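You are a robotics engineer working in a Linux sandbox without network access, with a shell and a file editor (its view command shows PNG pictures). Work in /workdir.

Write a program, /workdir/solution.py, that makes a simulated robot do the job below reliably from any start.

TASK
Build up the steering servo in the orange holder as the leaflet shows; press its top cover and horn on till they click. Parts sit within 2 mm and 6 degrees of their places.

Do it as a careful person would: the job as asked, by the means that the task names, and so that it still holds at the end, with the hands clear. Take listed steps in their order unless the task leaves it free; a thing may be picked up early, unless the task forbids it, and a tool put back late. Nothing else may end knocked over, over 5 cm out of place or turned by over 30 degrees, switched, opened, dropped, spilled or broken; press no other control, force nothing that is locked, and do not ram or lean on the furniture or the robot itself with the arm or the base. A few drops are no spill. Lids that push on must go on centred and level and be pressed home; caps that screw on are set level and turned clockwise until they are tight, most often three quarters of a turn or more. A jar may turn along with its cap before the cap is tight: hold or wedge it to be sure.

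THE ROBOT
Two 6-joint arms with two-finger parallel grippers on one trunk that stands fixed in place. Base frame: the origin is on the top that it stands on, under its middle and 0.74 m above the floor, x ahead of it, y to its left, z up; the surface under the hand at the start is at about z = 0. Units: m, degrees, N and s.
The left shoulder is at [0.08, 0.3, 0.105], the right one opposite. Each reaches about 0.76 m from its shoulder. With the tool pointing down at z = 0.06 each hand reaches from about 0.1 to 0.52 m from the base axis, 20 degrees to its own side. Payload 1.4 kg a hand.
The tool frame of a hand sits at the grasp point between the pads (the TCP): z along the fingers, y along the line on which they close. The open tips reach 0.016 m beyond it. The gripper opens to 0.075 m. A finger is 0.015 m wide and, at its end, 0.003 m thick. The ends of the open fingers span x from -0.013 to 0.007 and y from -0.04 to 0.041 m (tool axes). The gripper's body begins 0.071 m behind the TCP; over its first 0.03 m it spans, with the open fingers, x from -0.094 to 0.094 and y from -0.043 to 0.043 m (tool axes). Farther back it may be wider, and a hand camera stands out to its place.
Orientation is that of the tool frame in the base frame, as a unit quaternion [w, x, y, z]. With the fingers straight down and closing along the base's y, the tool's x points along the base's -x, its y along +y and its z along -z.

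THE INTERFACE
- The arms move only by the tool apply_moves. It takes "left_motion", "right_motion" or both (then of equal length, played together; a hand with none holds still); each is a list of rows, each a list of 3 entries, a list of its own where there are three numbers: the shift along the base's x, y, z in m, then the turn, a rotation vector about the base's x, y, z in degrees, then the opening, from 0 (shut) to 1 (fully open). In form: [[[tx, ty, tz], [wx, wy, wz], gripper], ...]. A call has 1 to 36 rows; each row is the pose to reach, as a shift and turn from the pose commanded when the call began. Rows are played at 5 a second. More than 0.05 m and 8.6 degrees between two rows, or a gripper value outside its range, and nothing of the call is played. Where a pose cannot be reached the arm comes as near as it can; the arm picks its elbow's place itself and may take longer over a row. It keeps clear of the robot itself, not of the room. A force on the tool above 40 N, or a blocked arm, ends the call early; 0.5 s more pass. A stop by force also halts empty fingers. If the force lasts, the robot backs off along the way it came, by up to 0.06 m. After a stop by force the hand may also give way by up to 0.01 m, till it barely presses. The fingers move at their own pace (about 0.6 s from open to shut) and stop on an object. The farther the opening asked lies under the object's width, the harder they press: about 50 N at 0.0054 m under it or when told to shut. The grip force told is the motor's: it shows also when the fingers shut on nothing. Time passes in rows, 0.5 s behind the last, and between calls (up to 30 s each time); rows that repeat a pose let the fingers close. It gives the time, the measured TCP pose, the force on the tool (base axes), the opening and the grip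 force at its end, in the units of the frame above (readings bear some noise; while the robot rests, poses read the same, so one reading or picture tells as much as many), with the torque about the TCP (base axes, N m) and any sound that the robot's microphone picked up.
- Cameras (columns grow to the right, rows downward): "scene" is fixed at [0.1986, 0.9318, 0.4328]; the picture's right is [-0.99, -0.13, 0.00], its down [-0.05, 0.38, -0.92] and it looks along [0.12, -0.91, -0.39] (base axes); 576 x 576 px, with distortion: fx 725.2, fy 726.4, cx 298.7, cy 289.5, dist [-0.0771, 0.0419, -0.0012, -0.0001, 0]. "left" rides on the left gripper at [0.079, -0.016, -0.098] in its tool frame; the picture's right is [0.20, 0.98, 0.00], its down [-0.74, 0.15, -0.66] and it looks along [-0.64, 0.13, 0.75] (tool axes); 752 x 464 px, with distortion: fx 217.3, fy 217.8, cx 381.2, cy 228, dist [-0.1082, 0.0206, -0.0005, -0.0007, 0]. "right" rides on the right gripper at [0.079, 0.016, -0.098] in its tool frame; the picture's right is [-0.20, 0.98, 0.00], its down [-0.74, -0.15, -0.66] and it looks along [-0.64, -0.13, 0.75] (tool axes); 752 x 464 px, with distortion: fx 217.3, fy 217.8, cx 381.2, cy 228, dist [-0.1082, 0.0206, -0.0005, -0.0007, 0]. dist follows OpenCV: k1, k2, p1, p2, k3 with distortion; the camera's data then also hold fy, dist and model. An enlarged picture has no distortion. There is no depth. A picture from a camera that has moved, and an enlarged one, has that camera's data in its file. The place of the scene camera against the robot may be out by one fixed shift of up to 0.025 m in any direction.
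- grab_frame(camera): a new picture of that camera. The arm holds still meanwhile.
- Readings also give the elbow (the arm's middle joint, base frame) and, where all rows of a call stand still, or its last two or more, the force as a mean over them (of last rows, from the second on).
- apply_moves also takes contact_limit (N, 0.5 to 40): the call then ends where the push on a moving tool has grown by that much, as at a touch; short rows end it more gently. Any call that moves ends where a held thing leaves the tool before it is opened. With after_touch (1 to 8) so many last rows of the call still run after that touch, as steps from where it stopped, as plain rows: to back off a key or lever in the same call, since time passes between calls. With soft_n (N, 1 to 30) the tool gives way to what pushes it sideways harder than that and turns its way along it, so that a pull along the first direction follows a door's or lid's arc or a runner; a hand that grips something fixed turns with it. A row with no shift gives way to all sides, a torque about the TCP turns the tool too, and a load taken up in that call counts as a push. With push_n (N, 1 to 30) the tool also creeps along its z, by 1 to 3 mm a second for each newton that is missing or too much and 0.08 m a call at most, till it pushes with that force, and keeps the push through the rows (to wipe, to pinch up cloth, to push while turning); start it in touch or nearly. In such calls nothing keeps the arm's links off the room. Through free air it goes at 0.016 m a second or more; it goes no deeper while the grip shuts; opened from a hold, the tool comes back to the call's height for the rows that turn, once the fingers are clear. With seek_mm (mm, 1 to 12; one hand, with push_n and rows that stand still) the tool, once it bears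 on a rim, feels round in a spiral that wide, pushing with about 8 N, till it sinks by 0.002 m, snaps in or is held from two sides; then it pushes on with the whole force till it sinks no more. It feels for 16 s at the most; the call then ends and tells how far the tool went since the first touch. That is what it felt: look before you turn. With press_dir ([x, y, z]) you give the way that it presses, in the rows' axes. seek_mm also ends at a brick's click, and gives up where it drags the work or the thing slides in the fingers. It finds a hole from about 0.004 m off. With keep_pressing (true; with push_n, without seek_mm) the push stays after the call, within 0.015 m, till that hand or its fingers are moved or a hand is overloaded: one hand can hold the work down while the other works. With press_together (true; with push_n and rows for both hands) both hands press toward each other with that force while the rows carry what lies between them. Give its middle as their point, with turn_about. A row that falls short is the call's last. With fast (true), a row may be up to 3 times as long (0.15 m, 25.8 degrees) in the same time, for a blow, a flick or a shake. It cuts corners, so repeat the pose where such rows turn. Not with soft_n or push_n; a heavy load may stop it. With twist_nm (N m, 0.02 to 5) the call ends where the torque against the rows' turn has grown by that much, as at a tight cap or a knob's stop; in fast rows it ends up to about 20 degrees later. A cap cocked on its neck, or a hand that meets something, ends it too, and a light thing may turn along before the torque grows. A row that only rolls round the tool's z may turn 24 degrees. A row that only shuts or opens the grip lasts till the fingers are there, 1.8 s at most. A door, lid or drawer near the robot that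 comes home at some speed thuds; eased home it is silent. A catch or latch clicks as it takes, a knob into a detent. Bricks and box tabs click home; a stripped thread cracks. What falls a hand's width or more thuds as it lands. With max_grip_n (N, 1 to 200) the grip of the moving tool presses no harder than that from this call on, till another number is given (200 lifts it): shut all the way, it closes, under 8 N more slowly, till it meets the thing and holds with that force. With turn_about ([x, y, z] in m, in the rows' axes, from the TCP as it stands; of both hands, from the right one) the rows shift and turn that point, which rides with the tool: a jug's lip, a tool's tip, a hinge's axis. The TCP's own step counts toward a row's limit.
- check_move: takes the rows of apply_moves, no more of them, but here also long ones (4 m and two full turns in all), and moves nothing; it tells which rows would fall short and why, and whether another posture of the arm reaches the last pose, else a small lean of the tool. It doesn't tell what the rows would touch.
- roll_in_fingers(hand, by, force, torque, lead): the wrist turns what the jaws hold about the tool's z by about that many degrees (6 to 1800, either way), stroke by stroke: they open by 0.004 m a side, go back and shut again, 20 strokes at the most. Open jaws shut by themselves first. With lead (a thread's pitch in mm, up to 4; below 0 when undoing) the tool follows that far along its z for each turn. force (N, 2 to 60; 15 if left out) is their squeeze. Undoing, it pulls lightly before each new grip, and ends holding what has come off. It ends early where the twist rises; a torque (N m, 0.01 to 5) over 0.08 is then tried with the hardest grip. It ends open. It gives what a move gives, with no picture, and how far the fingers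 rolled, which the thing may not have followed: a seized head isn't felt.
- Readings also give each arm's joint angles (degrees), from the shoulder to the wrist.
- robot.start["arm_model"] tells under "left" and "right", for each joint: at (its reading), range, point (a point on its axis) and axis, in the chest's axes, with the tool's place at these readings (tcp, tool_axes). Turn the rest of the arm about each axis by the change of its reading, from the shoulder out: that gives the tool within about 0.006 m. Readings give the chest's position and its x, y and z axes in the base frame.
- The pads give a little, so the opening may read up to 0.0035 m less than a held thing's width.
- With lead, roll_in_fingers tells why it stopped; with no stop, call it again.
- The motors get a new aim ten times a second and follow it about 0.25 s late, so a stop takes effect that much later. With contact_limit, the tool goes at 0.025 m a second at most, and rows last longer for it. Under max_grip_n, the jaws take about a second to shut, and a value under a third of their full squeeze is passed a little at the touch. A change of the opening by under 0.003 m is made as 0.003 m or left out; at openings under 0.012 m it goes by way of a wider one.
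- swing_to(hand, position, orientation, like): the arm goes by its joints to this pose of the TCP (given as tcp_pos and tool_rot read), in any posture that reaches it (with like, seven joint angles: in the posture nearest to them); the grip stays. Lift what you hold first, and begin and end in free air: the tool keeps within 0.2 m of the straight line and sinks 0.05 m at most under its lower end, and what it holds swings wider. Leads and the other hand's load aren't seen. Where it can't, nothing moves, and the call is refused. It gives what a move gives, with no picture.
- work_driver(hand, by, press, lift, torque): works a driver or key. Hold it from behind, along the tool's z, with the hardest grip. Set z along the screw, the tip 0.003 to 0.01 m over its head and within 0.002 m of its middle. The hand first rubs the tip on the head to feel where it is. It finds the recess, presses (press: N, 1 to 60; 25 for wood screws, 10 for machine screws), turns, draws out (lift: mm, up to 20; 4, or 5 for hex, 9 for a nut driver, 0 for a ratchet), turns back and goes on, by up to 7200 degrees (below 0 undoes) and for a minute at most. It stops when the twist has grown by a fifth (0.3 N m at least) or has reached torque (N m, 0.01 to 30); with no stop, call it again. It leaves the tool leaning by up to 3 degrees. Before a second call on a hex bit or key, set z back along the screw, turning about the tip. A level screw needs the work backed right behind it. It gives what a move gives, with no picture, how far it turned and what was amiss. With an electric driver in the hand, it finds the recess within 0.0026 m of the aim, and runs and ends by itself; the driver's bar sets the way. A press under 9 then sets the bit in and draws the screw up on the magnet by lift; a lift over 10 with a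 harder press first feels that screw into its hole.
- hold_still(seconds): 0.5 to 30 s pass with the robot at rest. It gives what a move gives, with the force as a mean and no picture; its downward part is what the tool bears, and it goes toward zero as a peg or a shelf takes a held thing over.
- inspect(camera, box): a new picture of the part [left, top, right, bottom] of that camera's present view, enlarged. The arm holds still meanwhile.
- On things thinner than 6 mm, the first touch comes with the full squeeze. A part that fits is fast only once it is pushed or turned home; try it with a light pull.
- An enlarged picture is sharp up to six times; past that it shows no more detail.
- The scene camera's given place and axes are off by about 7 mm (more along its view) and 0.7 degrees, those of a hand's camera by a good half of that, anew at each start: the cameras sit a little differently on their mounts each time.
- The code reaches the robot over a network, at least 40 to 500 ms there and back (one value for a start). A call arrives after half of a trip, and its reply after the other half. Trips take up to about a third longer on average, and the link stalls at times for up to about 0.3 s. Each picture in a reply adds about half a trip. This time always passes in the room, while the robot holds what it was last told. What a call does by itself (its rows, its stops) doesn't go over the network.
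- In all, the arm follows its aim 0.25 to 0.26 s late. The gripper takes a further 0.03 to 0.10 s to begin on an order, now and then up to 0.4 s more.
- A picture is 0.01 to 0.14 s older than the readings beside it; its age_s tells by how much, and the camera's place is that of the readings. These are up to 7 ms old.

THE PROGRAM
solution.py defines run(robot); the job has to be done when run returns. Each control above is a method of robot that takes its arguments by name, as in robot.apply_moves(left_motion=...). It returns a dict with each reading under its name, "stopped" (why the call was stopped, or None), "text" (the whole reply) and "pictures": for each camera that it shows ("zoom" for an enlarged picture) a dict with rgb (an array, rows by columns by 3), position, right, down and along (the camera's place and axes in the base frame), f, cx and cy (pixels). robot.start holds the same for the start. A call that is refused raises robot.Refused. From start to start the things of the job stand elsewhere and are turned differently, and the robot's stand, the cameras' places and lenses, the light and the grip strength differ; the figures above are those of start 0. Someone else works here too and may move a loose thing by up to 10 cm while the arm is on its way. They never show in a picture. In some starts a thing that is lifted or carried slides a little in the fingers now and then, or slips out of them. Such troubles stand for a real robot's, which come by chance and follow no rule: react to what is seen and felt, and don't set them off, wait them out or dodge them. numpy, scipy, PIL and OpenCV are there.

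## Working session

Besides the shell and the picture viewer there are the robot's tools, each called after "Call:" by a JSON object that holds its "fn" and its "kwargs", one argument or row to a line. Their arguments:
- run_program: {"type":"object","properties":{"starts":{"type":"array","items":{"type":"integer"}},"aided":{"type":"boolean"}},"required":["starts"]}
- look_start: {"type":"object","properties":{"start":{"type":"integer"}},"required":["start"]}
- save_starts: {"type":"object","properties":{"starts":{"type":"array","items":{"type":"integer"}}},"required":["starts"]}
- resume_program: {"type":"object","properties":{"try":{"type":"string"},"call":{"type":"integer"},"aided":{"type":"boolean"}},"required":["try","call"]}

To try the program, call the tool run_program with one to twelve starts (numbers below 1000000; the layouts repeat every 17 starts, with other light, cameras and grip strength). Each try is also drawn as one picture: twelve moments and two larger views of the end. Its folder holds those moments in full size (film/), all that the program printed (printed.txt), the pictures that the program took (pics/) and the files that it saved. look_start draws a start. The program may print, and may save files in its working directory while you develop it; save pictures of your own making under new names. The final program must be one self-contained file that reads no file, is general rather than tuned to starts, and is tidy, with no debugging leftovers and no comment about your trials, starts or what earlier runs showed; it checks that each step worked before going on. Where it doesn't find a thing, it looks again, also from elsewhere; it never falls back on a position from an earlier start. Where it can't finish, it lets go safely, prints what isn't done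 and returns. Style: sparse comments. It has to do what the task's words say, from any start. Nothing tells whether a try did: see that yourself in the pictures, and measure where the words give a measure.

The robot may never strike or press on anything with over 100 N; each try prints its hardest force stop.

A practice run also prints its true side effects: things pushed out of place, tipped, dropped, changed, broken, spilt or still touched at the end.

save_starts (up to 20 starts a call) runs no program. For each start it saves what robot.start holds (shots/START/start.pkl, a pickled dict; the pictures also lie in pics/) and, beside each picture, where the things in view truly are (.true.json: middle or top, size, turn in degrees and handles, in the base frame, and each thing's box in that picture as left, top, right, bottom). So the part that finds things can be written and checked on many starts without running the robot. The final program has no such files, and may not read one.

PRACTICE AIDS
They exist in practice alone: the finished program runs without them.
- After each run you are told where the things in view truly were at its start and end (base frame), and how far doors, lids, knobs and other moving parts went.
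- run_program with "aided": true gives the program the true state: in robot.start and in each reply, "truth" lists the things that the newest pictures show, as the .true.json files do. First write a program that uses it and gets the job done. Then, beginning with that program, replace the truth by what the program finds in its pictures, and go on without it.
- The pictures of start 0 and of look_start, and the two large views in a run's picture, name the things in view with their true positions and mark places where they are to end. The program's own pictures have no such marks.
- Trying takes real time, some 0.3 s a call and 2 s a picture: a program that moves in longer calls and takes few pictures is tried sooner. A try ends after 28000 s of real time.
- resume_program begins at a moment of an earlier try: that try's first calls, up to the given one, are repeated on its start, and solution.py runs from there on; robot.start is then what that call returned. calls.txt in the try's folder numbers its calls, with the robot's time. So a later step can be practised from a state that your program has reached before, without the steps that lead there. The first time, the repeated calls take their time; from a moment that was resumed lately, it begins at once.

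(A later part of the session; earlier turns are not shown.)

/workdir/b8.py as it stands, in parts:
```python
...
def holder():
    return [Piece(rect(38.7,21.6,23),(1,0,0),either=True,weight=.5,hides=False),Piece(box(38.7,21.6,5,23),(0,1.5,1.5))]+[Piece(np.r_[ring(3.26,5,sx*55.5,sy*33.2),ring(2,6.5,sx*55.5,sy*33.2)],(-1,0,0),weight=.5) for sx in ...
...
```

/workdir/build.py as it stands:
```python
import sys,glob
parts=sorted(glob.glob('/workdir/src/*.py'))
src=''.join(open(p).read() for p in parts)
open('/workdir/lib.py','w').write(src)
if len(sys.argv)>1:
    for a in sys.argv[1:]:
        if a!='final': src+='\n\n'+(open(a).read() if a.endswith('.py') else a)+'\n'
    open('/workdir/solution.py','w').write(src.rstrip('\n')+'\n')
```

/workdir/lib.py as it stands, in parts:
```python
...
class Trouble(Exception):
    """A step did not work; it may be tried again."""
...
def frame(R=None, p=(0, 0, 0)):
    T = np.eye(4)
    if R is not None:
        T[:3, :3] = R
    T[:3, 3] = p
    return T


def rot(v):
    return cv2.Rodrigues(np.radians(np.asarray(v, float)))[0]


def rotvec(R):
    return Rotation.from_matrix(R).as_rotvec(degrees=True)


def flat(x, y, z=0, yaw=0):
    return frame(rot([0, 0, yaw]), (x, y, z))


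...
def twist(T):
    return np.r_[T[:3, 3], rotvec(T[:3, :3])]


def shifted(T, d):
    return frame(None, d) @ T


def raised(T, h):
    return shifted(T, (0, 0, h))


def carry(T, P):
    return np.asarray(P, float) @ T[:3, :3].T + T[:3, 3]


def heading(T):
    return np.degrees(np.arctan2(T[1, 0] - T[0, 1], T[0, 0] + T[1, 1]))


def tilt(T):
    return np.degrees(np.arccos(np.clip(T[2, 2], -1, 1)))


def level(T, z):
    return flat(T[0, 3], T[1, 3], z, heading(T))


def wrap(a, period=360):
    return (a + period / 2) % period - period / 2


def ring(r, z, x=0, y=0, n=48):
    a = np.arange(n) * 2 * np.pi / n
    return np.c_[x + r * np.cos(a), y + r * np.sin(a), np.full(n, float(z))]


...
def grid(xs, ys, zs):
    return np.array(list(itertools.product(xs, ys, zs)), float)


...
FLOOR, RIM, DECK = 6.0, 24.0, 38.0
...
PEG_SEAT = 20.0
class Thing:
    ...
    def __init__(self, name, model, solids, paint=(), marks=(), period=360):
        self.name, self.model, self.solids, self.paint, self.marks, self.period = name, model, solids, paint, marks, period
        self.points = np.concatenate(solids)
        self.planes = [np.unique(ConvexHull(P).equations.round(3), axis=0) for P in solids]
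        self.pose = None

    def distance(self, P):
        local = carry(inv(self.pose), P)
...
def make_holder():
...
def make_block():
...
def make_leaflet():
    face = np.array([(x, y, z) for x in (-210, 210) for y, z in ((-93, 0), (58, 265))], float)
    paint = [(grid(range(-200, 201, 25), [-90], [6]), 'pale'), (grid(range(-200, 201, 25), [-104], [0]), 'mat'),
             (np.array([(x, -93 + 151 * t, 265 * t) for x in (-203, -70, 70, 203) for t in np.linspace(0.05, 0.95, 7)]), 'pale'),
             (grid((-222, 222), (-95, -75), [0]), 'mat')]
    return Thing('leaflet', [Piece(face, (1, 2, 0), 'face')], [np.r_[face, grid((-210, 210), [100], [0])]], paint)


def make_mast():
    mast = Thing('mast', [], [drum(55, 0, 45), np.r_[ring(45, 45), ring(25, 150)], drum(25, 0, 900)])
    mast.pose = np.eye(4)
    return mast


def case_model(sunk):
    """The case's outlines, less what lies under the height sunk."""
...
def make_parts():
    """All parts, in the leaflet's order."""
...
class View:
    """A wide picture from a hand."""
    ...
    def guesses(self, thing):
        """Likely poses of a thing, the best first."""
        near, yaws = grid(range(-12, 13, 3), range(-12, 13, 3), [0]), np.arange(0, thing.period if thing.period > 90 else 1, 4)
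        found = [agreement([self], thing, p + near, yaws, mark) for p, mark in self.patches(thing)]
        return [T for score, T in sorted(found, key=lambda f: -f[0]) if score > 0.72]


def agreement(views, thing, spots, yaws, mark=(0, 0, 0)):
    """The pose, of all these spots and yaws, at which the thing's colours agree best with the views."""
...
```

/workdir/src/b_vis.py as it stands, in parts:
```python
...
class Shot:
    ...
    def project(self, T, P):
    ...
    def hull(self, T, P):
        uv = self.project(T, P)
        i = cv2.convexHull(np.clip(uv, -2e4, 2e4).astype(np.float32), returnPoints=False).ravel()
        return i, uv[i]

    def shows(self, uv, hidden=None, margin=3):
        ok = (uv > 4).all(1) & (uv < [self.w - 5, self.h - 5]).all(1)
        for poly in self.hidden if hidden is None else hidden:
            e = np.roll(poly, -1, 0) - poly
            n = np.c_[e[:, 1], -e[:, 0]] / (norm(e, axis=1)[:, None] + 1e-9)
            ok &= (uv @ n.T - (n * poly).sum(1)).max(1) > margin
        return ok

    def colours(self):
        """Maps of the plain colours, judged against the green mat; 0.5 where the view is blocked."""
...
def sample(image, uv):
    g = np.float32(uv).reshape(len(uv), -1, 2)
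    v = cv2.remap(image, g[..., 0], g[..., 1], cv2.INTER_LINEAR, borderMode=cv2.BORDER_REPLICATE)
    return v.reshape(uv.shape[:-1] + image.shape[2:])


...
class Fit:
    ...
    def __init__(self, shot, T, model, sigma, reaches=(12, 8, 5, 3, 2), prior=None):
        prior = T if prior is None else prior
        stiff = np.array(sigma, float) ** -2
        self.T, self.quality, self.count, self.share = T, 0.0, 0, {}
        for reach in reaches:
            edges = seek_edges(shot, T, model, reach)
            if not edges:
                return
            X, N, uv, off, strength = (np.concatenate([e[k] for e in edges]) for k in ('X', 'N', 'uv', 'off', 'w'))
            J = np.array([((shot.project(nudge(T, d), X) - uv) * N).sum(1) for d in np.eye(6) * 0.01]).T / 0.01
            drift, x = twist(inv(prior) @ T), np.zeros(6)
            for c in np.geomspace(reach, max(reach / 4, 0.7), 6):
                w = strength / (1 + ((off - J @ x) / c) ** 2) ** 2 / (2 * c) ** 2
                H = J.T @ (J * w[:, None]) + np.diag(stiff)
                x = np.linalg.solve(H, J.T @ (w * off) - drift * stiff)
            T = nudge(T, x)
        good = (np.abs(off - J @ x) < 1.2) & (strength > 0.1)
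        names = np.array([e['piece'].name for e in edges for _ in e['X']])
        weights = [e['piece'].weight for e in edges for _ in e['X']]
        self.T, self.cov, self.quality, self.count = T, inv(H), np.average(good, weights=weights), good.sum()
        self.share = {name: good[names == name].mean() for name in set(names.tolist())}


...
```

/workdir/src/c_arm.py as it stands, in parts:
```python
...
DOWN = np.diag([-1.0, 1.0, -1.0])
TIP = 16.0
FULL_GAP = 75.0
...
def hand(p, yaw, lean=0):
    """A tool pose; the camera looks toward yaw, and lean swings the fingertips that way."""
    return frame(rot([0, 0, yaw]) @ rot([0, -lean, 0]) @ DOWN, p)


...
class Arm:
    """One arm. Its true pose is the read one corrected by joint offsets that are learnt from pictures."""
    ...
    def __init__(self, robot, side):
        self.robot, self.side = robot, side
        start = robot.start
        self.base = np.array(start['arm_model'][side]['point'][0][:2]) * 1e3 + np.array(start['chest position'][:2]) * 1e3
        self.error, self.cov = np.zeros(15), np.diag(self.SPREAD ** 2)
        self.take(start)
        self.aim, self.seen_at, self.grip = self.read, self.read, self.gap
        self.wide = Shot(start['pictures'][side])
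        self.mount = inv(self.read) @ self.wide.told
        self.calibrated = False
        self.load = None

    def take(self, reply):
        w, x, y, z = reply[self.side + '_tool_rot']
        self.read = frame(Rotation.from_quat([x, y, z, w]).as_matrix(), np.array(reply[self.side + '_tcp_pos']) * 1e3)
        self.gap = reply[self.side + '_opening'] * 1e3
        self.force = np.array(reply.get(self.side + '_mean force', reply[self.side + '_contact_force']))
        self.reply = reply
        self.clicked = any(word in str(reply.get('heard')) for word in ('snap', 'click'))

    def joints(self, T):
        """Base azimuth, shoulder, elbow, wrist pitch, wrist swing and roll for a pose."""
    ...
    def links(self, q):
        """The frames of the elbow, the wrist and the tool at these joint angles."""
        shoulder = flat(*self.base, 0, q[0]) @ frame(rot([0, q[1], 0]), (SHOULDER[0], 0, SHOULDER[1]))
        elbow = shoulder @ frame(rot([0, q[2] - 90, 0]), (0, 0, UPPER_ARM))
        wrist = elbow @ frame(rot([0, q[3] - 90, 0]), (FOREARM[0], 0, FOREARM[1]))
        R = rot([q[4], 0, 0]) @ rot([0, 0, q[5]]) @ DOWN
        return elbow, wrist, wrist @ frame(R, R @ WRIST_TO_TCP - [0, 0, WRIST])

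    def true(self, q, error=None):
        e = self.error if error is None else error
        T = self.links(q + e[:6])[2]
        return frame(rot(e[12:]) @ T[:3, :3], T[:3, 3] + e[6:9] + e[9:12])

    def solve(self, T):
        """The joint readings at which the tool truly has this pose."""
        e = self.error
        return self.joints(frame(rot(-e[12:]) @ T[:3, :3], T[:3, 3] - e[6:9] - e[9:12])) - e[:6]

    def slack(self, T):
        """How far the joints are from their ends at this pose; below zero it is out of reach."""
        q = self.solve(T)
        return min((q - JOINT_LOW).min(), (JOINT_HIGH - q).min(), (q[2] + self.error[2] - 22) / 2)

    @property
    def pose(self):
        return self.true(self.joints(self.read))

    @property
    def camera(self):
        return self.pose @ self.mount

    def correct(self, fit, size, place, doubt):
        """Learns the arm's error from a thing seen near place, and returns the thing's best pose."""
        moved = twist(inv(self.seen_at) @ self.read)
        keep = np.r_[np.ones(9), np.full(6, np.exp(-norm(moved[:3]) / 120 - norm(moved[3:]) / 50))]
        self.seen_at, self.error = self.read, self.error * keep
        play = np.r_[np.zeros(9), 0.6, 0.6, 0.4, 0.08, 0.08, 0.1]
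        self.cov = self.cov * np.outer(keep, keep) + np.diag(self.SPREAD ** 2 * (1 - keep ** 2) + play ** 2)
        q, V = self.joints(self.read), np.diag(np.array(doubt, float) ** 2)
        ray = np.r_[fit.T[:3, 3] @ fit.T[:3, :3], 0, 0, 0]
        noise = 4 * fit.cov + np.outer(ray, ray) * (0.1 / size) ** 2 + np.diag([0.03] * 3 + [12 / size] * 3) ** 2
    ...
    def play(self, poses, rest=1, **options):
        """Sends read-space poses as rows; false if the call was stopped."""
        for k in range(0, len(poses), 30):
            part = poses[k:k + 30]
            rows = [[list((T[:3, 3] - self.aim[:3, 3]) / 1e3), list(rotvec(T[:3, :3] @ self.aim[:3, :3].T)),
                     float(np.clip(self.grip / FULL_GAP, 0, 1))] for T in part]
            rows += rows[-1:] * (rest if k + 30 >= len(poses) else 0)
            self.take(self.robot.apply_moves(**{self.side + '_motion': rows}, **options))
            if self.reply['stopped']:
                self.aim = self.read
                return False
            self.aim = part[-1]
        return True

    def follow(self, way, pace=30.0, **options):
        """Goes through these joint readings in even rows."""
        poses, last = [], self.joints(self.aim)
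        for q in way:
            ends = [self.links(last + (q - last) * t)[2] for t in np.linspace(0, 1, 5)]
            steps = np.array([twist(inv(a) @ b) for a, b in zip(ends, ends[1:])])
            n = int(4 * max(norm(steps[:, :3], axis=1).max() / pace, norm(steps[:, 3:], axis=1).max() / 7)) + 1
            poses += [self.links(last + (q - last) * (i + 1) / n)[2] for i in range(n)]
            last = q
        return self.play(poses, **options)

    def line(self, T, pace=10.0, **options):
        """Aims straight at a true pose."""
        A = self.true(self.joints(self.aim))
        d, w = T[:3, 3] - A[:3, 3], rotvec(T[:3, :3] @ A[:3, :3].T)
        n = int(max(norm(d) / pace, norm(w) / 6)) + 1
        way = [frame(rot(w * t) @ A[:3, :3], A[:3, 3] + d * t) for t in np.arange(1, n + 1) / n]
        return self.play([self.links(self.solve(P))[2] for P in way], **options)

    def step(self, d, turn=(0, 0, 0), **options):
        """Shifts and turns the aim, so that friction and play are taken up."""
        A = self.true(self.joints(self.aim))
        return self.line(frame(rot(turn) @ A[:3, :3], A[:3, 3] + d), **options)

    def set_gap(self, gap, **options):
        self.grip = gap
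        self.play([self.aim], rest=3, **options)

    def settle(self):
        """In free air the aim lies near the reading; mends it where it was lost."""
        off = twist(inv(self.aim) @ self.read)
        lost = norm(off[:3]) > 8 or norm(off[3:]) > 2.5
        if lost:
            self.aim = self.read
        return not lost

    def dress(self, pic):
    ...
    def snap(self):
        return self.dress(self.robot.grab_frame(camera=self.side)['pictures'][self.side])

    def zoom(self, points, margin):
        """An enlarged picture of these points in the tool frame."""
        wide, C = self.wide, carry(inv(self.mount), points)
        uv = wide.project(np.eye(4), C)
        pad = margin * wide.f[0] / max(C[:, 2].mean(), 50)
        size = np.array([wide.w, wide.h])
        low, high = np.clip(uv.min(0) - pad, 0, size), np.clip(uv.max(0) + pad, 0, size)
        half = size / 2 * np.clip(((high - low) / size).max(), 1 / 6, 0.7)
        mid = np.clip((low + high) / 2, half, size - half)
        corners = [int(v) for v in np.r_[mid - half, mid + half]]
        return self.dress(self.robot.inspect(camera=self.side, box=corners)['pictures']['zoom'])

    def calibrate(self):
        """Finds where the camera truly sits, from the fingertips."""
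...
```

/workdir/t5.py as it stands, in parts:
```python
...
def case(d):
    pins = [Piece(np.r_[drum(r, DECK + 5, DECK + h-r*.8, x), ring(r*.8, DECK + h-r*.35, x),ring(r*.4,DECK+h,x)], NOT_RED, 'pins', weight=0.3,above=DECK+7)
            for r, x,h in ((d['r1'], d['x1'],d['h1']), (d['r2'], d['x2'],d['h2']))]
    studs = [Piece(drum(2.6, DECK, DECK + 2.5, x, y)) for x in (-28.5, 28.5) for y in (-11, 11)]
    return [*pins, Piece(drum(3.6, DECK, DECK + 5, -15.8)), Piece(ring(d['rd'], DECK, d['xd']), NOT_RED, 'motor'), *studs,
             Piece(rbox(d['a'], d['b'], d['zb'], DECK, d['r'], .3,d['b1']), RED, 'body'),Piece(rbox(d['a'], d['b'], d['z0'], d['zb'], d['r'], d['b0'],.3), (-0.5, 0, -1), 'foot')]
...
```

View /workdir/pics/a.png

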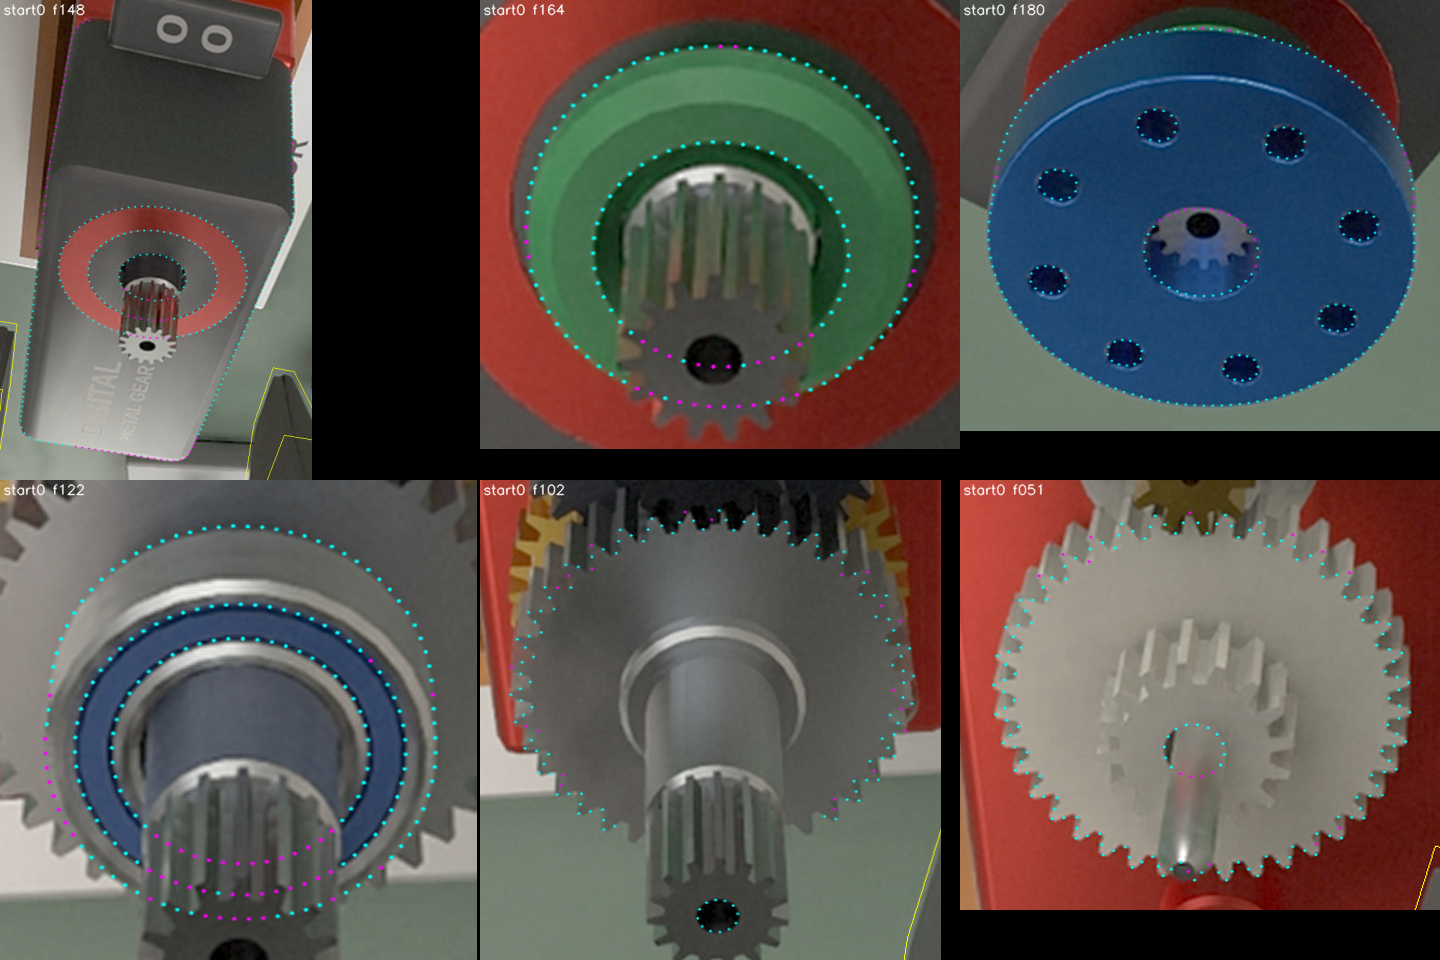

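```bash
cd /workdir && cp -r src src_v1 && python3 - <<'EOF'
p='src/c_arm.py';s=open(p).read()
s=s.replace("""        self.calibrated = False
        self.load = None
""","""        self.calibrated, self.clicked, self.load = False, False, None

    def call(self, control, **arguments):
        try:
            reply = getattr(self.robot, control)(**arguments)
        except self.robot.Refused as refusal:
            raise Trouble(f'{control} was refused: {refusal}') from None
        self.clicked |= any(word in str(reply.get('heard')) for word in ('snap', 'click'))
        return reply
""")
s=s.replace("""        self.reply = reply
        self.clicked = any(word in str(reply.get('heard')) for word in ('snap', 'click'))
""","")
s=s.replace('''        """Sends read-space poses as rows; false if the call was stopped."""''','''        """Sends poses, as the motors would read them, as rows."""''')
s=s.replace("""            self.take(self.robot.apply_moves(**{self.side + '_motion': rows}, **options))
            if self.reply['stopped']:
                self.aim = self.read
                return False
            self.aim = part[-1]
        return True
""","""            reply = self.call('apply_moves', **{self.side + '_motion': rows}, **options)
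            self.take(reply)
            self.aim = self.read if reply['stopped'] else part[-1]
            if self.load and self.grip < self.load.width and self.gap < self.load.width - 4:
                raise Trouble(f'the {self.load.name} slipped out of the fingers')
            if reply['stopped']:
                raise Trouble(reply['stopped'])
""")
s=s.replace("return self.play(","self.play(").replace("return self.line(","self.line(")
s=s.replace("self.robot.grab_frame(camera=self.side)","self.call('grab_frame', camera=self.side)")
s=s.replace("self.robot.inspect(camera=self.side, box=corners)","self.call('inspect', camera=self.side, box=corners)")
s=s.replace('''        lost = norm(off[:3]) > 8 or norm(off[3:]) > 2.5
        if lost:
            self.aim = self.read
        return not lost
''','''        if norm(off[:3]) > 10 or norm(off[3:]) > 3:
            self.aim = self.read
            raise Trouble(f'the {self.side} arm did not get through')
''').replace('''"""In free air the aim lies near the reading; mends it where it was lost."""''','''"""In free air the hand comes to rest near its aim."""''')
s=s.replace('''    @property
    def camera(self):
        return self.pose @ self.mount

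''','''    @property
    def camera(self):
        return self.pose @ self.mount

    @property
    def lag(self):
        """How far the hand stays above its aim; it presses with about 0.7 N for each mm."""
        return self.read[2, 3] - self.aim[2, 3]

''')
open(p,'w').write(s)

p='src/d_parts.py';s=open(p).read()
s=s.replace("""        self.pose = None

    def distance""","""        self.turns = np.arange(0, period, min(9, period / 4)) if period else (0,)
        self.pose = None

    def distance""")
open(p,'w').write(s)
EOF
cat > src/e_bench.py <<'EOF'
# ---------------------------------------------------------------- finding things and getting about

CRUISE = 135.0
FIXED, NEAR, LOOSE = (0.02, 0.02, 0.02, 0.01, 0.01, 0.01), (3, 3, 0.2, 0.1, 0.1, 5), (60, 60, 0.4, 0.2, 0.2, 30)


def hand_points(gap):
    """Points on the outside of a hand, in the tool frame."""
    z = np.r_[np.arange(TIP, 0, -4), np.arange(0, -41, -8)]
    far, thick = -3.3 - 1.25 * (TIP - z), np.interp(-z, (-TIP, 0, 40), (3, 6, 30))
    finger = np.concatenate([np.c_[7 + (far - 7) * t, gap / 2 + thick * u, z] for t in (0, 0.5, 1) for u in (0, 1 - t / 2)])
    return np.r_[finger, finger * [1, -1, 1], grid((-80, -35, 10), (-66, -22, 22, 66), (-45, -70)),
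                 grid((-94, -47, 0, 47, 94), (-43, 0, 43), (-71, -101)), grid((60, 105), (-35, 0, 35), (-100, -135)),
                 ring(45, -130, -44, n=8), ring(45, -200, -44, n=8)]


def bearing(arm, T):
    """The direction from an arm's base to a pose."""
    return np.degrees(np.arctan2(T[1, 3] - arm.base[1], T[0, 3] - arm.base[0]))


class Bench:
    """What is known of the bench, and how the arms look at it and move over it."""

    def __init__(self, robot):
        self.arms = [Arm(robot, side) for side in ('left', 'right')]
        self.holder, self.block, self.leaflet, self.mast = make_holder(), make_block(), make_leaflet(), make_mast()
        self.parts = make_parts()
        self.case, self.fitted = self.parts[0], []

    def perch(self, arm, azimuth):
        return hand(carry(flat(*arm.base, 0, azimuth), (180, 0, 175)), azimuth, 10)

    def outward(self, arm):
        return 1 if arm.side == 'left' else -1

    def park(self, arm):
        T = self.perch(arm, 15 * self.outward(arm))
        if norm(T[:3, 3] - arm.pose[:3, 3]) > 20:
            self.travel(arm, T)

    def take_turn(self, arm):
        """Gets the other arm out of the way."""
        for other in self.arms:
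            if other is not arm:
                self.park(other)

    def clearance(self, arm, q, gap, spare=()):
        """The least distance from the arm at these joint readings to anything but the spared things."""
        elbow, wrist, _ = arm.links(q)
        P = hand_points(gap)
        if arm.load and arm.load not in spare:
            P = np.r_[P, carry(arm.load.held, arm.load.points[::4])]
        P, forearm = carry(arm.true(q), P), np.linspace(elbow[:3, 3], wrist[:3, 3], 6)
        gaps = []
        for thing in [self.holder, self.block, self.leaflet, self.mast] + self.parts:
            if thing.pose is not None and thing not in spare and thing is not arm.load:
                tall = thing in (self.leaflet, self.mast)
                gaps.append(min(thing.distance(P) - 6, thing.distance(forearm) - 45) if tall else thing.distance(P))
        return min(gaps)

    def comfort(self, arm, T, gap, spare=()):
        """The least margin, of the joints and to other things, at a pose and on the way up from it."""
        poses = [raised(T, h) for h in np.linspace(0, max(CRUISE - T[2, 3], 0), 3)]
        slack = min(arm.slack(P) for P in poses) - 3
        return slack if slack < 0 else min(slack, 12, *(self.clearance(arm, arm.solve(P), gap, spare) for P in poses))

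    def travel(self, arm, T):
        """Goes up, over and down to a pose, by a way that is free."""
        self.rise(arm)
        start, end = arm.joints(arm.aim), arm.solve(T)
        tucked = [np.r_[q[0], arm.solve(self.perch(arm, q[0]))[1:4], 0, q[5]] for q in (start, end)]
        ways = [[end], [np.r_[end[0], start[1:]], end], [np.r_[start[0], end[1:]], end], [*tucked, end]]

        def room(way):
            qs = np.concatenate([np.linspace(a, b, 9)[1:] for a, b in zip([start] + way, way)])
            return min(min(self.clearance(arm, q, arm.gap), arm.true(q)[2, 3] - 95, 20) for q in qs)

        arm.follow(max(ways, key=room))
        arm.settle()

    def rise(self, arm):
        if arm.pose[2, 3] < CRUISE - 10:
            arm.step((0, 0, CRUISE - arm.pose[2, 3] + arm.lag), pace=20)

    def views(self, arms=None):
        """Wide pictures over the whole bench, from one arm after the other."""
        for arm in arms or self.arms:
            self.take_turn(arm)
            arm.grip = FULL_GAP
            for azimuth in (-10, -35, -60, -85, 25):
                self.travel(arm, self.perch(arm, azimuth * self.outward(arm)))
                if not arm.calibrated:
                    arm.calibrate()
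                yield View(arm)

    def support(self, T):
        """The height of what lies under a pose."""
        for thing, half, top in ((self.block, (80, 50), 12.0), (self.holder, (62, 40), FLOOR)):
            if thing.pose is not None and (np.abs(carry(inv(thing.pose), T[:3, 3])[:2]) < half).all():
                return top
        return 0.0

    def measure(self, arm, thing, guess, reach, turns, behind=()):
        """Fits a thing's outlines in an enlarged picture; None if they do not fit."""
        shot = arm.zoom(carry(inv(arm.pose) @ guess, thing.points), reach + 3)
        shot.hidden += [shot.hull(inv(arm.camera) @ other.pose, P)[1] for other in behind for P in other.solids]
        slant = 0.3 + 3 * np.sqrt(np.trace(arm.cov[:6, :6]) / np.sum(Arm.SPREAD[:6] ** 2))
        fit = match(shot, inv(arm.camera) @ guess, thing.model, reach, turns, slant)
        return fit if fit.quality > 0.55 and fit.count >= 25 and tilt(arm.camera @ fit.T) < 2 + 2 * slant else None

    def sight(self, arm, thing, guess=None, reach=4.0, turns=(0,), doubt=LOOSE):
        """Looks closely for a thing near a pose; a good fit places the thing and corrects the arm."""
        guess = thing.pose if guess is None else guess
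        fit = self.measure(arm, thing, guess, reach, turns, self.fitted if thing is self.holder else ())
        if fit:
            place = thing.pose if doubt is FIXED else level(arm.camera @ fit.T, guess[2, 3])
            thing.pose = level(arm.correct(fit, np.ptp(thing.points, axis=0).max(), place, doubt), guess[2, 3])
            for part in self.parts:
                if part.peg and thing is self.block:
                    part.pose = thing.pose @ flat(*part.peg, PEG_SEAT)
        return fit

    def spot(self, view, thing, doubt=LOOSE):
        """Looks closely at what could be the thing in a wide picture."""
        for guess in view.guesses(thing)[:3]:
            ray = np.linspace(view.camera[:3, 3], guess[:3, 3], 60)
            if self.leaflet.pose is not None and self.leaflet.distance(ray) < 0:
                continue
            if doubt is FIXED:
                guess = flat(*guess[:3, 3], heading(thing.pose))
            turns = thing.turns if thing in self.parts else np.arange(-8, 9, 4)
            if self.sight(view.arm, thing, guess, 20, turns, doubt):
                return True
        return False

    def locate(self, arm, thing, doubt=LOOSE):
        """Finds a thing from where the arm is: near its known place, else anywhere in view."""
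        return self.sight(arm, thing, None, 25, (-4, 0, 4), doubt) or self.spot(View(arm), thing, doubt)

    def search(self, things):
        missing = [thing for thing in things if thing.pose is None]
        for view in self.views() if missing else ():
            missing = [thing for thing in missing if not self.spot(view, thing)]
            if not missing:
                break
        if missing:
            raise Trouble('cannot find the ' + ', the '.join(thing.name for thing in missing))

    def survey(self):
        for arm in self.arms:
            arm.grip = FULL_GAP
            arm.follow([arm.solve(self.perch(arm, arm.joints(arm.read)[0]))])
        seen = []
        for view in self.views():
            seen.append(view)
            for thing in (self.holder, self.block):
                if thing.pose is None:
                    self.spot(view, thing)
            if len(seen) >= 5 and self.holder.pose is not None:
                break
        _, T = agreement(seen, self.leaflet, grid(range(250, 851, 15), range(-510, 511, 15), [0]), np.arange(-180, 1, 5))
        _, self.leaflet.pose = agreement(seen, self.leaflet, T[:3, 3] + grid(range(-30, 31, 3), range(-30, 31, 3), [0]),
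                                         heading(T) + np.arange(-8, 9))
        self.search([self.holder, self.block] + [part for part in self.parts if not part.peg])
        self.read_holder()

    def prepare(self, arm):
        self.take_turn(arm)
        if not arm.calibrated and not any(arm.calibrated for _ in self.views([arm])):
            raise Trouble(f'the {arm.side} camera cannot make out the fingertips')

    def read_holder(self):
        """Turns the holder's x toward OUTPUT: its lettering is then on the side of -y."""
        arm = min(self.arms, key=lambda a: norm(a.base - self.holder.pose[:2, 3]))
        self.prepare(arm)
        for roll in (60, -60, 90, -90, 0):
            T = hand(self.holder.pose[:3, 3] + [0, 0, CRUISE - 10], bearing(arm, self.holder.pose) + roll)
            if self.comfort(arm, T, arm.gap) < 0:
                continue
            self.travel(arm, T)
            fit = self.locate(arm, self.holder) and self.sight(arm, self.holder)
            if fit:
                ink = [self.ink(fit, side) for side in (-1, 1)]
                if max(ink) > 0.06 and min(ink) < max(ink) / 3:
                    self.holder.pose = self.holder.pose @ flat(0, 0, 0, 0 if ink[0] > ink[1] else 180)
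                    return
        raise Trouble('cannot read the holder')

    def ink(self, fit, side):
        uv = fit.shot.project(fit.T, grid(np.arange(-35, 35, 0.25), side * np.arange(27, 35, 0.25), [FLOOR]))
        strip = sample(fit.shot.ch, uv.reshape(280, -1, 2))[..., 0]
        marks = cv2.morphologyEx(strip, cv2.MORPH_BLACKHAT, np.ones((9, 9))) > 0.15
        return np.mean(marks.ravel() & fit.shot.shows(uv))


EOF
sed -i 's/        self.T, self.quality, self.count, self.share = T, 0.0, 0, {}/        self.shot, self.T, self.quality, self.count, self.share = shot, T, 0.0, 0, {}/' src/b_vis.py
cat > src/f_job.py <<'EOF'
# ---------------------------------------------------------------- the job

PAD = np.array([2.0, 0.0, 13.0])
LEANS = (0, 10, 20, 30, 38)
TRIES = 8


class Job(Bench):

    def seat(self, part):
        if part is self.case:
            return raised(self.holder.pose, FLOOR)
        return self.case.pose @ flat(part.seat[0], 0, part.seat[1])

    def grasp(self, part, pose, yaw, lean):
        """The tool pose that holds a part standing at this pose, with the fingertips off what lies under it."""
        T = hand(carry(pose, (0, 0, part.height)), yaw, lean) @ frame(None, -PAD)
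        return raised(T, max(self.support(pose) - carry(T, hand_points(0))[:, 2].min(), 0))

    def best_seating(self, arm, part, held):
        """The margin and the pose of the best way to turn a held part on its seat."""
        seat, facing = self.seat(part), heading(inv(held) @ frame(DOWN))
        if part.period >= 45:
            turns = np.arange(0, 360, part.period)
        else:
            turns = [a - facing for a in range(0, 360, 15) if abs(wrap(a, 180)) <= part.leeway]
        options = []
        for a in turns:
            pose = seat @ flat(0, 0, 0, a)
            margin = self.comfort(arm, pose @ inv(held), part.width + 7, [part, self.holder] + self.fitted)
            options.append((margin - 0.02 * abs(wrap(a + facing, 180)) - 0.5 * (abs(wrap(a + facing)) > 90), pose))
        return max(options, key=lambda o: o[0])

    def plan(self, part, pose):
        """The rating, arm, yaw and lean of the best grasp; below zero the part cannot go straight to its seat."""
        options = []
        for arm, lean in itertools.product(self.arms, LEANS):
            if part.period == 360:
                yaws = [[heading(pose)], [heading(pose) + 180]]
            else:
                yaws = [bearing(arm, pose) + np.arange(-105, 106, 15)]
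            for choice in yaws:
                take, yaw = max((self.comfort(arm, self.grasp(part, pose, a, lean), part.width + 16, [part])
                                 - 0.005 * abs(wrap(a - bearing(arm, pose))), a) for a in choice)
                put = self.best_seating(arm, part, inv(self.grasp(part, pose, yaw, lean)) @ pose)[0] if take > 0 else -1
                rating = take - 200 if take <= 0 else take - 100 if put <= 1 else 10 + min(take, put) + 0.1 * (take + put)
                options.append((rating - 0.12 * lean - (arm is not self.arms[0]), arm, yaw, lean))
        return max(options, key=lambda o: o[0])

    def glide(self, arm, T, sink=None, **options):
        """Moves the tool toward a pose by what is missing, or by sink in height. Small turns only add play."""
        now = arm.pose
        d, turn = T[:3, 3] - now[:3, 3], rotvec(T[:3, :3] @ now[:3, :3].T)
        d[2] = d[2] if sink is None else -sink
        arm.step(d, turn * (norm(turn) > 0.7), **options)

    def approach(self, part):
        """Brings an open hand over a part."""
        base = self.block if part.peg else part
        self.search([base])
        rating, arm, yaw, lean = self.plan(part, part.pose)
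        if rating < -150:
            raise Trouble(f'the {part.name} is out of reach')
        self.prepare(arm)
        arm.grip = part.width + 16
        goal, before = self.grasp(part, part.pose, yaw, lean), part.pose
        self.travel(arm, raised(goal, CRUISE - goal[2, 3]))
        if not self.locate(arm, base):
            base.pose = None
            raise Trouble(f'the {base.name} is not where it was')
        turn = wrap(heading(part.pose) - heading(before)) if part.period == 360 else 0
        if norm(part.pose[:2, 3] - before[:2, 3]) > 25 or abs(turn) > 10:
            return self.approach(part)
        return arm, yaw + turn, lean

    def take(self, part):
        arm, yaw, lean = self.approach(part)
        arm.line(raised(self.grasp(part, part.pose, yaw, lean), 22), pace=20)
        for attempt in range(7):
            if not self.sight(arm, part, turns=part.turns if part.period < 45 and not attempt else (0,), doubt=NEAR):
                part.pose = part.peg = None
                raise Trouble(f'the {part.name} is not where it was')
            if part.period == 360:
                yaw += wrap(heading(part.pose) - yaw, 180)
            goal = self.grasp(part, part.pose, yaw, lean)
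            miss = twist(inv(goal) @ arm.pose)
            if (np.abs(miss[:3] - [0, 0, 0.3]) < np.array([1.5, 0.8, 1.0]) + 0.1 * attempt).all():
                break
            self.glide(arm, goal, None if attempt else arm.pose[2, 3] - arm.lag - goal[2, 3])
        arm.set_gap(0, max_grip_n=part.force)
        if abs(arm.gap + 1 - part.width) > 1.6:
            arm.set_gap(part.width + 16)
            raise Trouble(f'the fingers missed the {part.name}')
        stood = inv(arm.pose) @ part.pose
        part.held, part.peg, arm.load = shifted(stood, (0, -stood[1, 3], 0)), None, part
        arm.step((0, 0, 14), pace=4)
        self.rise(arm)
        return arm

    def check_load(self, arm):
        """Sees how the part sits in the fingers."""
        part, arm.load = arm.load, None
        shot = arm.zoom(carry(part.held, part.points), 6)
        arm.load = part
        fit = match(shot, inv(arm.mount) @ part.held, part.model, 3, slant=3)
        if fit.quality < 0.6:
            grip = frame(None, PAD)
            tipped = [inv(arm.mount) @ grip @ frame(rot([0, a, 0])) @ inv(grip) @ part.held for a in range(-24, 25, 8)]
            turns = part.turns if part.period <= 45 else (0,)
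            fit = max([fit] + [match(shot, T, part.model, 8, turns, 4) for T in tipped], key=lambda f: f.count * f.quality)
        if fit.quality < 0.5:
            raise Trouble(f'cannot make out the {part.name} in the fingers')
        part.held = arm.mount @ fit.T
        return fit

    def gauge(self, arm, seat):
        """How far the load is from its seat."""
        if not self.sight(arm, self.holder, doubt=FIXED) and not self.locate(arm, self.holder, FIXED):
            raise Trouble('cannot make out the holder')
        return twist(inv(seat) @ arm.pose @ arm.load.held)

    def bring(self, arm, seat):
        """Takes the load to just above its guide."""
        part = arm.load
        mouth, goal = part.mouth - part.seat[1], seat @ inv(part.held)
        self.travel(arm, raised(goal, max(CRUISE - goal[2, 3], mouth + 18)))
        if not self.locate(arm, self.holder, FIXED):
            raise Trouble('cannot make out the holder')
        self.check_load(arm)
        if part.period < 45:
            seat = flat(*seat[:3, 3], heading(arm.pose @ part.held))
        arm.line(raised(seat, mouth + 10) @ inv(part.held), pace=15)
        return seat

    def insert(self, arm, seat):
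        """Centres the load over its guide and lowers it till it, or the fingertips, bear lightly."""
        part = arm.load
        mouth, goal = part.mouth - part.seat[1], seat @ inv(part.held)
        arm.clicked = False
        for attempt in range(8):
            miss = self.gauge(arm, seat)
            if miss[2] < mouth + 6 and norm(miss[:2]) < 0.55 + 0.08 * attempt:
                break
            self.glide(arm, goal, miss[2] - arm.lag - mouth - 3.5, pace=3)
        arm.step((0, 0, arm.lag - 8), pace=2)
        rest = max(TIP - part.held[2, 3], 0) + (3.5 if part.clicks else 2)
        probes = iter(np.r_[np.zeros((2, 3)), ring(1.5, 0, n=6)])
        for _ in range(25):
            miss = self.gauge(arm, seat)
            blocked = arm.lag > 4.5
            if miss[2] < 1.2 or blocked and miss[2] < rest:
                return
            offset = next(probes, None) if blocked else np.zeros(3)
            if offset is None:
                break
            d = (goal[:3, 3] - arm.pose[:3, 3]) * (1 if blocked or norm(miss[:2]) > 1 else 0.5) + offset
            self.glide(arm, frame(goal[:3, :3], arm.pose[:3, 3] + d), min(7, miss[2] + 3) - arm.lag + 1.5 * (arm.lag > 2.5), pace=2)
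        raise Trouble(f'the {part.name} does not go down')

    def press(self, arm):
        """Pushes the load down in small steps till it clicks."""
        while not arm.clicked:
            if arm.force[2] > 30 or arm.lag > 55:
                raise Trouble(f'the {arm.load.name} does not click')
            arm.step((0, 0, -3), pace=1.5)

    def release(self, arm):
        if arm.lag > 2:
            arm.step((0, 0, arm.lag - 1.5), pace=5)
        part, arm.load = arm.load, None
        arm.set_gap(part.width + 7)
        arm.step((0, 0, 25), pace=8)

    def check_seat(self, arm, part, seat):
        """Sees that a part that was let go sits on its seat."""
        if not self.sight(arm, self.holder, doubt=FIXED):
            self.locate(arm, self.holder, FIXED)
        if part is self.case:
            part.model = case_model(RIM - FLOOR + 1)
        fit = self.measure(arm, part, seat, 6, part.turns if part.period < 45 else (0,))
        if not fit:
            part.pose = None
            raise Trouble(f'the {part.name} is not on its seat')
        seen = arm.camera @ fit.T
        ray = seen[:3, 3] - arm.camera[:3, 3]
        miss, ray = seen[:3, 3] - seat[:3, 3], ray / norm(ray)
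        miss -= ray * (miss[:2] @ ray[:2]) / (ray[:2] @ ray[:2] + 0.05)
        if norm(miss[:2]) > 2 or miss[2] > 2.5:
            part.pose = level(seen, seen[2, 3])
            raise Trouble(f'the {part.name} is not down on its seat')
        part.pose = level(seen, FLOOR) if part is self.case else seat
        return miss

    def free_spots(self, arm):
        """Upright poses on the bare mat at which the load can be set down, those between the arms first."""
        part = arm.load
        things = [t for t in [self.holder, self.block, self.leaflet, self.mast] + self.parts if t.pose is not None and t is not part]
        spots = [p for p in grid(range(160, 461, 30), range(-300, 301, 30), [0]) if min(t.distance(p[None]) for t in things) > 60]
        for p in sorted(spots, key=lambda p: norm(p - [240, 0, 0])):
            options = [(self.comfort(arm, flat(*p, a) @ inv(part.held), part.width + 7, [part]), a) for a in range(0, 360, 30)]
            for margin, a in sorted(options, reverse=True)[:12 if part.period == 360 else 1]:
                if margin > 4:
                    yield flat(*p, a)

    def set_down(self, arm, spots):
        """Puts the load down at the first of these spots that is seen to be bare."""
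        part = arm.load
        for pose in itertools.islice(spots, 5):
            goal = pose @ inv(part.held)
            self.travel(arm, raised(goal, CRUISE - goal[2, 3]))
            view = View(arm)
            uv = view.shot.project(inv(view.camera) @ pose, np.r_[ring(20, 0), ring(45, 0)])
            if (sample(view.colours['other'], uv) > 0.9).mean() < 0.1:
                arm.line(raised(goal, 12), pace=15)
                while arm.lag < 4.5 and arm.pose[2, 3] > goal[2, 3] - 25:
                    arm.step((0, 0, -3), pace=2)
                part.pose = pose
                self.release(arm)
                return
        raise Trouble(f'there is no room for the {part.name}')

    def mount(self, part):
        arm = next((arm for arm in self.arms if arm.load is part), None) or self.take(part)
        self.check_load(arm)
        margin, seat = self.best_seating(arm, part, part.held)
        if margin < -1:
            self.set_down(arm, (pose for pose in self.free_spots(arm) if self.plan(part, pose)[0] > 8))
            return False
        seat = self.bring(arm, seat)
        self.insert(arm, seat)
        if part.clicks:
            self.press(arm)
        part.pose = seat
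        self.release(arm)
        self.check_seat(arm, part, seat)
        return True

    def back_off(self):
        for arm in self.arms:
            if arm.load and arm.gap < arm.load.width - 4:
                arm.grip, arm.load.pose, arm.load = arm.load.width + 7, None, None
            self.rise(arm)

    def insist(self, step, *arguments):
        for _ in range(TRIES):
            try:
                if step(*arguments) is not False:
                    return
            except Trouble as trouble:
                print(trouble)
                self.back_off()
        raise Trouble('gave up')

    def build(self):
        self.insist(self.survey)
        for part in self.parts:
            self.insist(self.mount, part)
            self.fitted.append(part)

    def leave(self):
        for arm in self.arms:
            if arm.load:
                self.set_down(arm, self.free_spots(arm))
            self.park(arm)


def run(robot):
    job = Job(robot)
    for step in (job.build, job.leave):
        try:
            step()
        except Trouble as trouble:
            print(trouble)
    missing = [part.name for part in job.parts if part not in job.fitted]
    print('Not done: ' + ', '.join(missing) if missing else 'The servo is built.')
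EOF
cat > x/trace.py <<'EOF'
import pickle,time,copy,os,sys
from PIL import Image
np.set_printoptions(precision=2,suppress=True,linewidth=170)
_print=print
LOGF=open('log.txt','w')
def log(*a): _print(*a,file=LOGF,flush=True)
def print(*a): log('##',*a);_print(str(' '.join(map(str,a)))[:110])
def xyz(T): return f'({T[0,3]:.1f},{T[1,3]:.1f},{T[2,3]:.1f} yaw {heading(T):.1f} tilt {tilt(T):.1f})'
NPIC=[0];LAST=[None]
_match=match
def match(shot,T,model,*a,**k):
    f=_match(shot,T,model,*a,**k)
    if LAST[0] is None or LAST[0].shot is not shot: NPIC[0]+=1
    elif LAST[0].count*LAST[0].quality>f.count*f.quality: return f
    LAST[0]=f
    ok,jpg=cv2.imencode('.jpg',shot.rgb,[cv2.IMWRITE_JPEG_QUALITY,97]);d=dict(shot.__dict__);d.pop('ch');d['rgb']=None
    pickle.dump(dict(shot=d,png=jpg,T=T,a=a,k=k,fit=f.T,model=[p.__dict__ for p in model]),open('f%03d.pkl'%NPIC[0],'wb'))
    return f
def shares(f): return f'f{NPIC[0]:03d} q={f.quality:.2f} n={f.count} ['+' '.join(f'{k}:{v:.2f}' for k,v in sorted(f.share.items()))+']'
def hook(cls,name,after,before=None):
    old=getattr(cls,name,None)
    if old is None: return
    def new(self,*a,**k):
        if before: before(self,*a,**k)
        try: r=old(self,*a,**k)
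        except Trouble as e:
            log('  !',name,e,shares(LAST[0]) if LAST[0] else '');raise
        after(self,r,*a,**k);return r
    setattr(cls,name,new)
def nothing(*a,**k): pass
hook(Bench,'measure',lambda s,r,arm,t,*a,**k:log(f'  {arm.side[0]} {t.name} {"ok" if r else "NO"}',xyz(arm.camera@LAST[0].T),shares(LAST[0])))
hook(Job,'plan',lambda s,r,part,pose,*a,**k:log('== plan',part.name,xyz(pose),round(r[0],1),r[1].side,np.array(r[2:]),'call',s.arms[0].robot.n))
hook(Job,'gauge',lambda s,r,arm,*a:log('    at',r,'lag %.1f'%arm.lag,arm.force,'gap %.1f'%arm.gap))
hook(Job,'check_load',lambda s,r,arm,*a,**k:log('    load',arm.load.held[:3,3],'change',twist(inv(arm.was)@arm.load.held),shares(r),'gap %.1f'%arm.gap),lambda s,arm,*a,**k:setattr(arm,'was',arm.load.held))
hook(Job,'check_seat',lambda s,r,arm,part,*a:log('    set',part.name,r))
hook(Job,'take',lambda s,r,part,*a:log('    took',part.held[:3,3],'gap %.1f'%r.gap,'call',r.robot.n))
hook(Job,'press',lambda s,r,arm:log('    pressed',arm.force,'lag %.1f'%arm.lag))
hook(Job,'set_down',lambda s,r,arm,*a:log('    set down'))
hook(Bench,'survey',lambda s,r:log('== survey',*[f'{t.name} {xyz(t.pose)}' for t in things(s) if t.pose is not None and not getattr(t,'peg',None)]))
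hook(Arm,'calibrate',lambda s,r:log('  calibrate',s.side,s.calibrated))
def called(s,r,control,**k):
    extra=[l for l in r['text'].split('\n') if not l.startswith(('time','left_','right_','chest','left joints','right joints','stops so far')) and 'f, cx and cy' not in l]
    if control=='apply_moves' and extra or r.get('heard'): log('    >> call',s.robot.n,extra,r.get(s.side+'_tcp_pos'),r.get(s.side+'_opening'))
hook(Arm,'call',called)
class Counting:
    """Counts calls and keeps the job's state after each, for resumed tries."""
    def __init__(s,r): s.r=r;s.n=0;s.start=r.start;s.Refused=r.Refused;s.job=None;s.f=open('states.pkl','wb')
    def __getattr__(s,k):
        def call(**kw):
            if s.job is not None: pickle.dump((s.n,state(s.job)),s.f);s.f.flush()
            s.n+=1;return getattr(s.r,k)(**kw)
        return call
def things(j): return [j.holder,j.block,j.leaflet]+j.parts
def state(j):
    return dict(arms=[{k:v for k,v in a.__dict__.items() if k not in('robot','wide','load','reply')} for a in j.arms],
      loads=[a.load.name if a.load else None for a in j.arms],fitted=[p.name for p in j.fitted],
      things={t.name:{k:v for k,v in t.__dict__.items() if k in('pose','held','peg','pressed')} for t in things(j)})
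def restore(j,path,n):
    f=open(path,'rb')
    while True:
        k,st=pickle.load(f)
        if k==n: break
    by={t.name:t for t in things(j)}
    for a,d,l in zip(j.arms,st['arms'],st['loads']): a.__dict__.update(d);a.load=by.get(l)
    for k,d in st['things'].items(): by[k].__dict__.update(d)
    j.fitted=[by[k] for k in st['fitted']]
    if j.fitted: j.case.model=case_model(RIM-FLOOR+1)
_init=Bench.__init__
def init(self,robot):
    robot=Counting(robot);_init(self,robot);robot.job=self
Bench.__init__=init
EOF
python3 build.py x/trace.py; python3 -m pyflakes lib.py; df -h /workdir | tail -1; du -sh runs/016_start0
```

```text
/dev/vda        252G  2.3G   79G   3% /
152M	runs/016_start0
python3.13: No module named pyflakes
```

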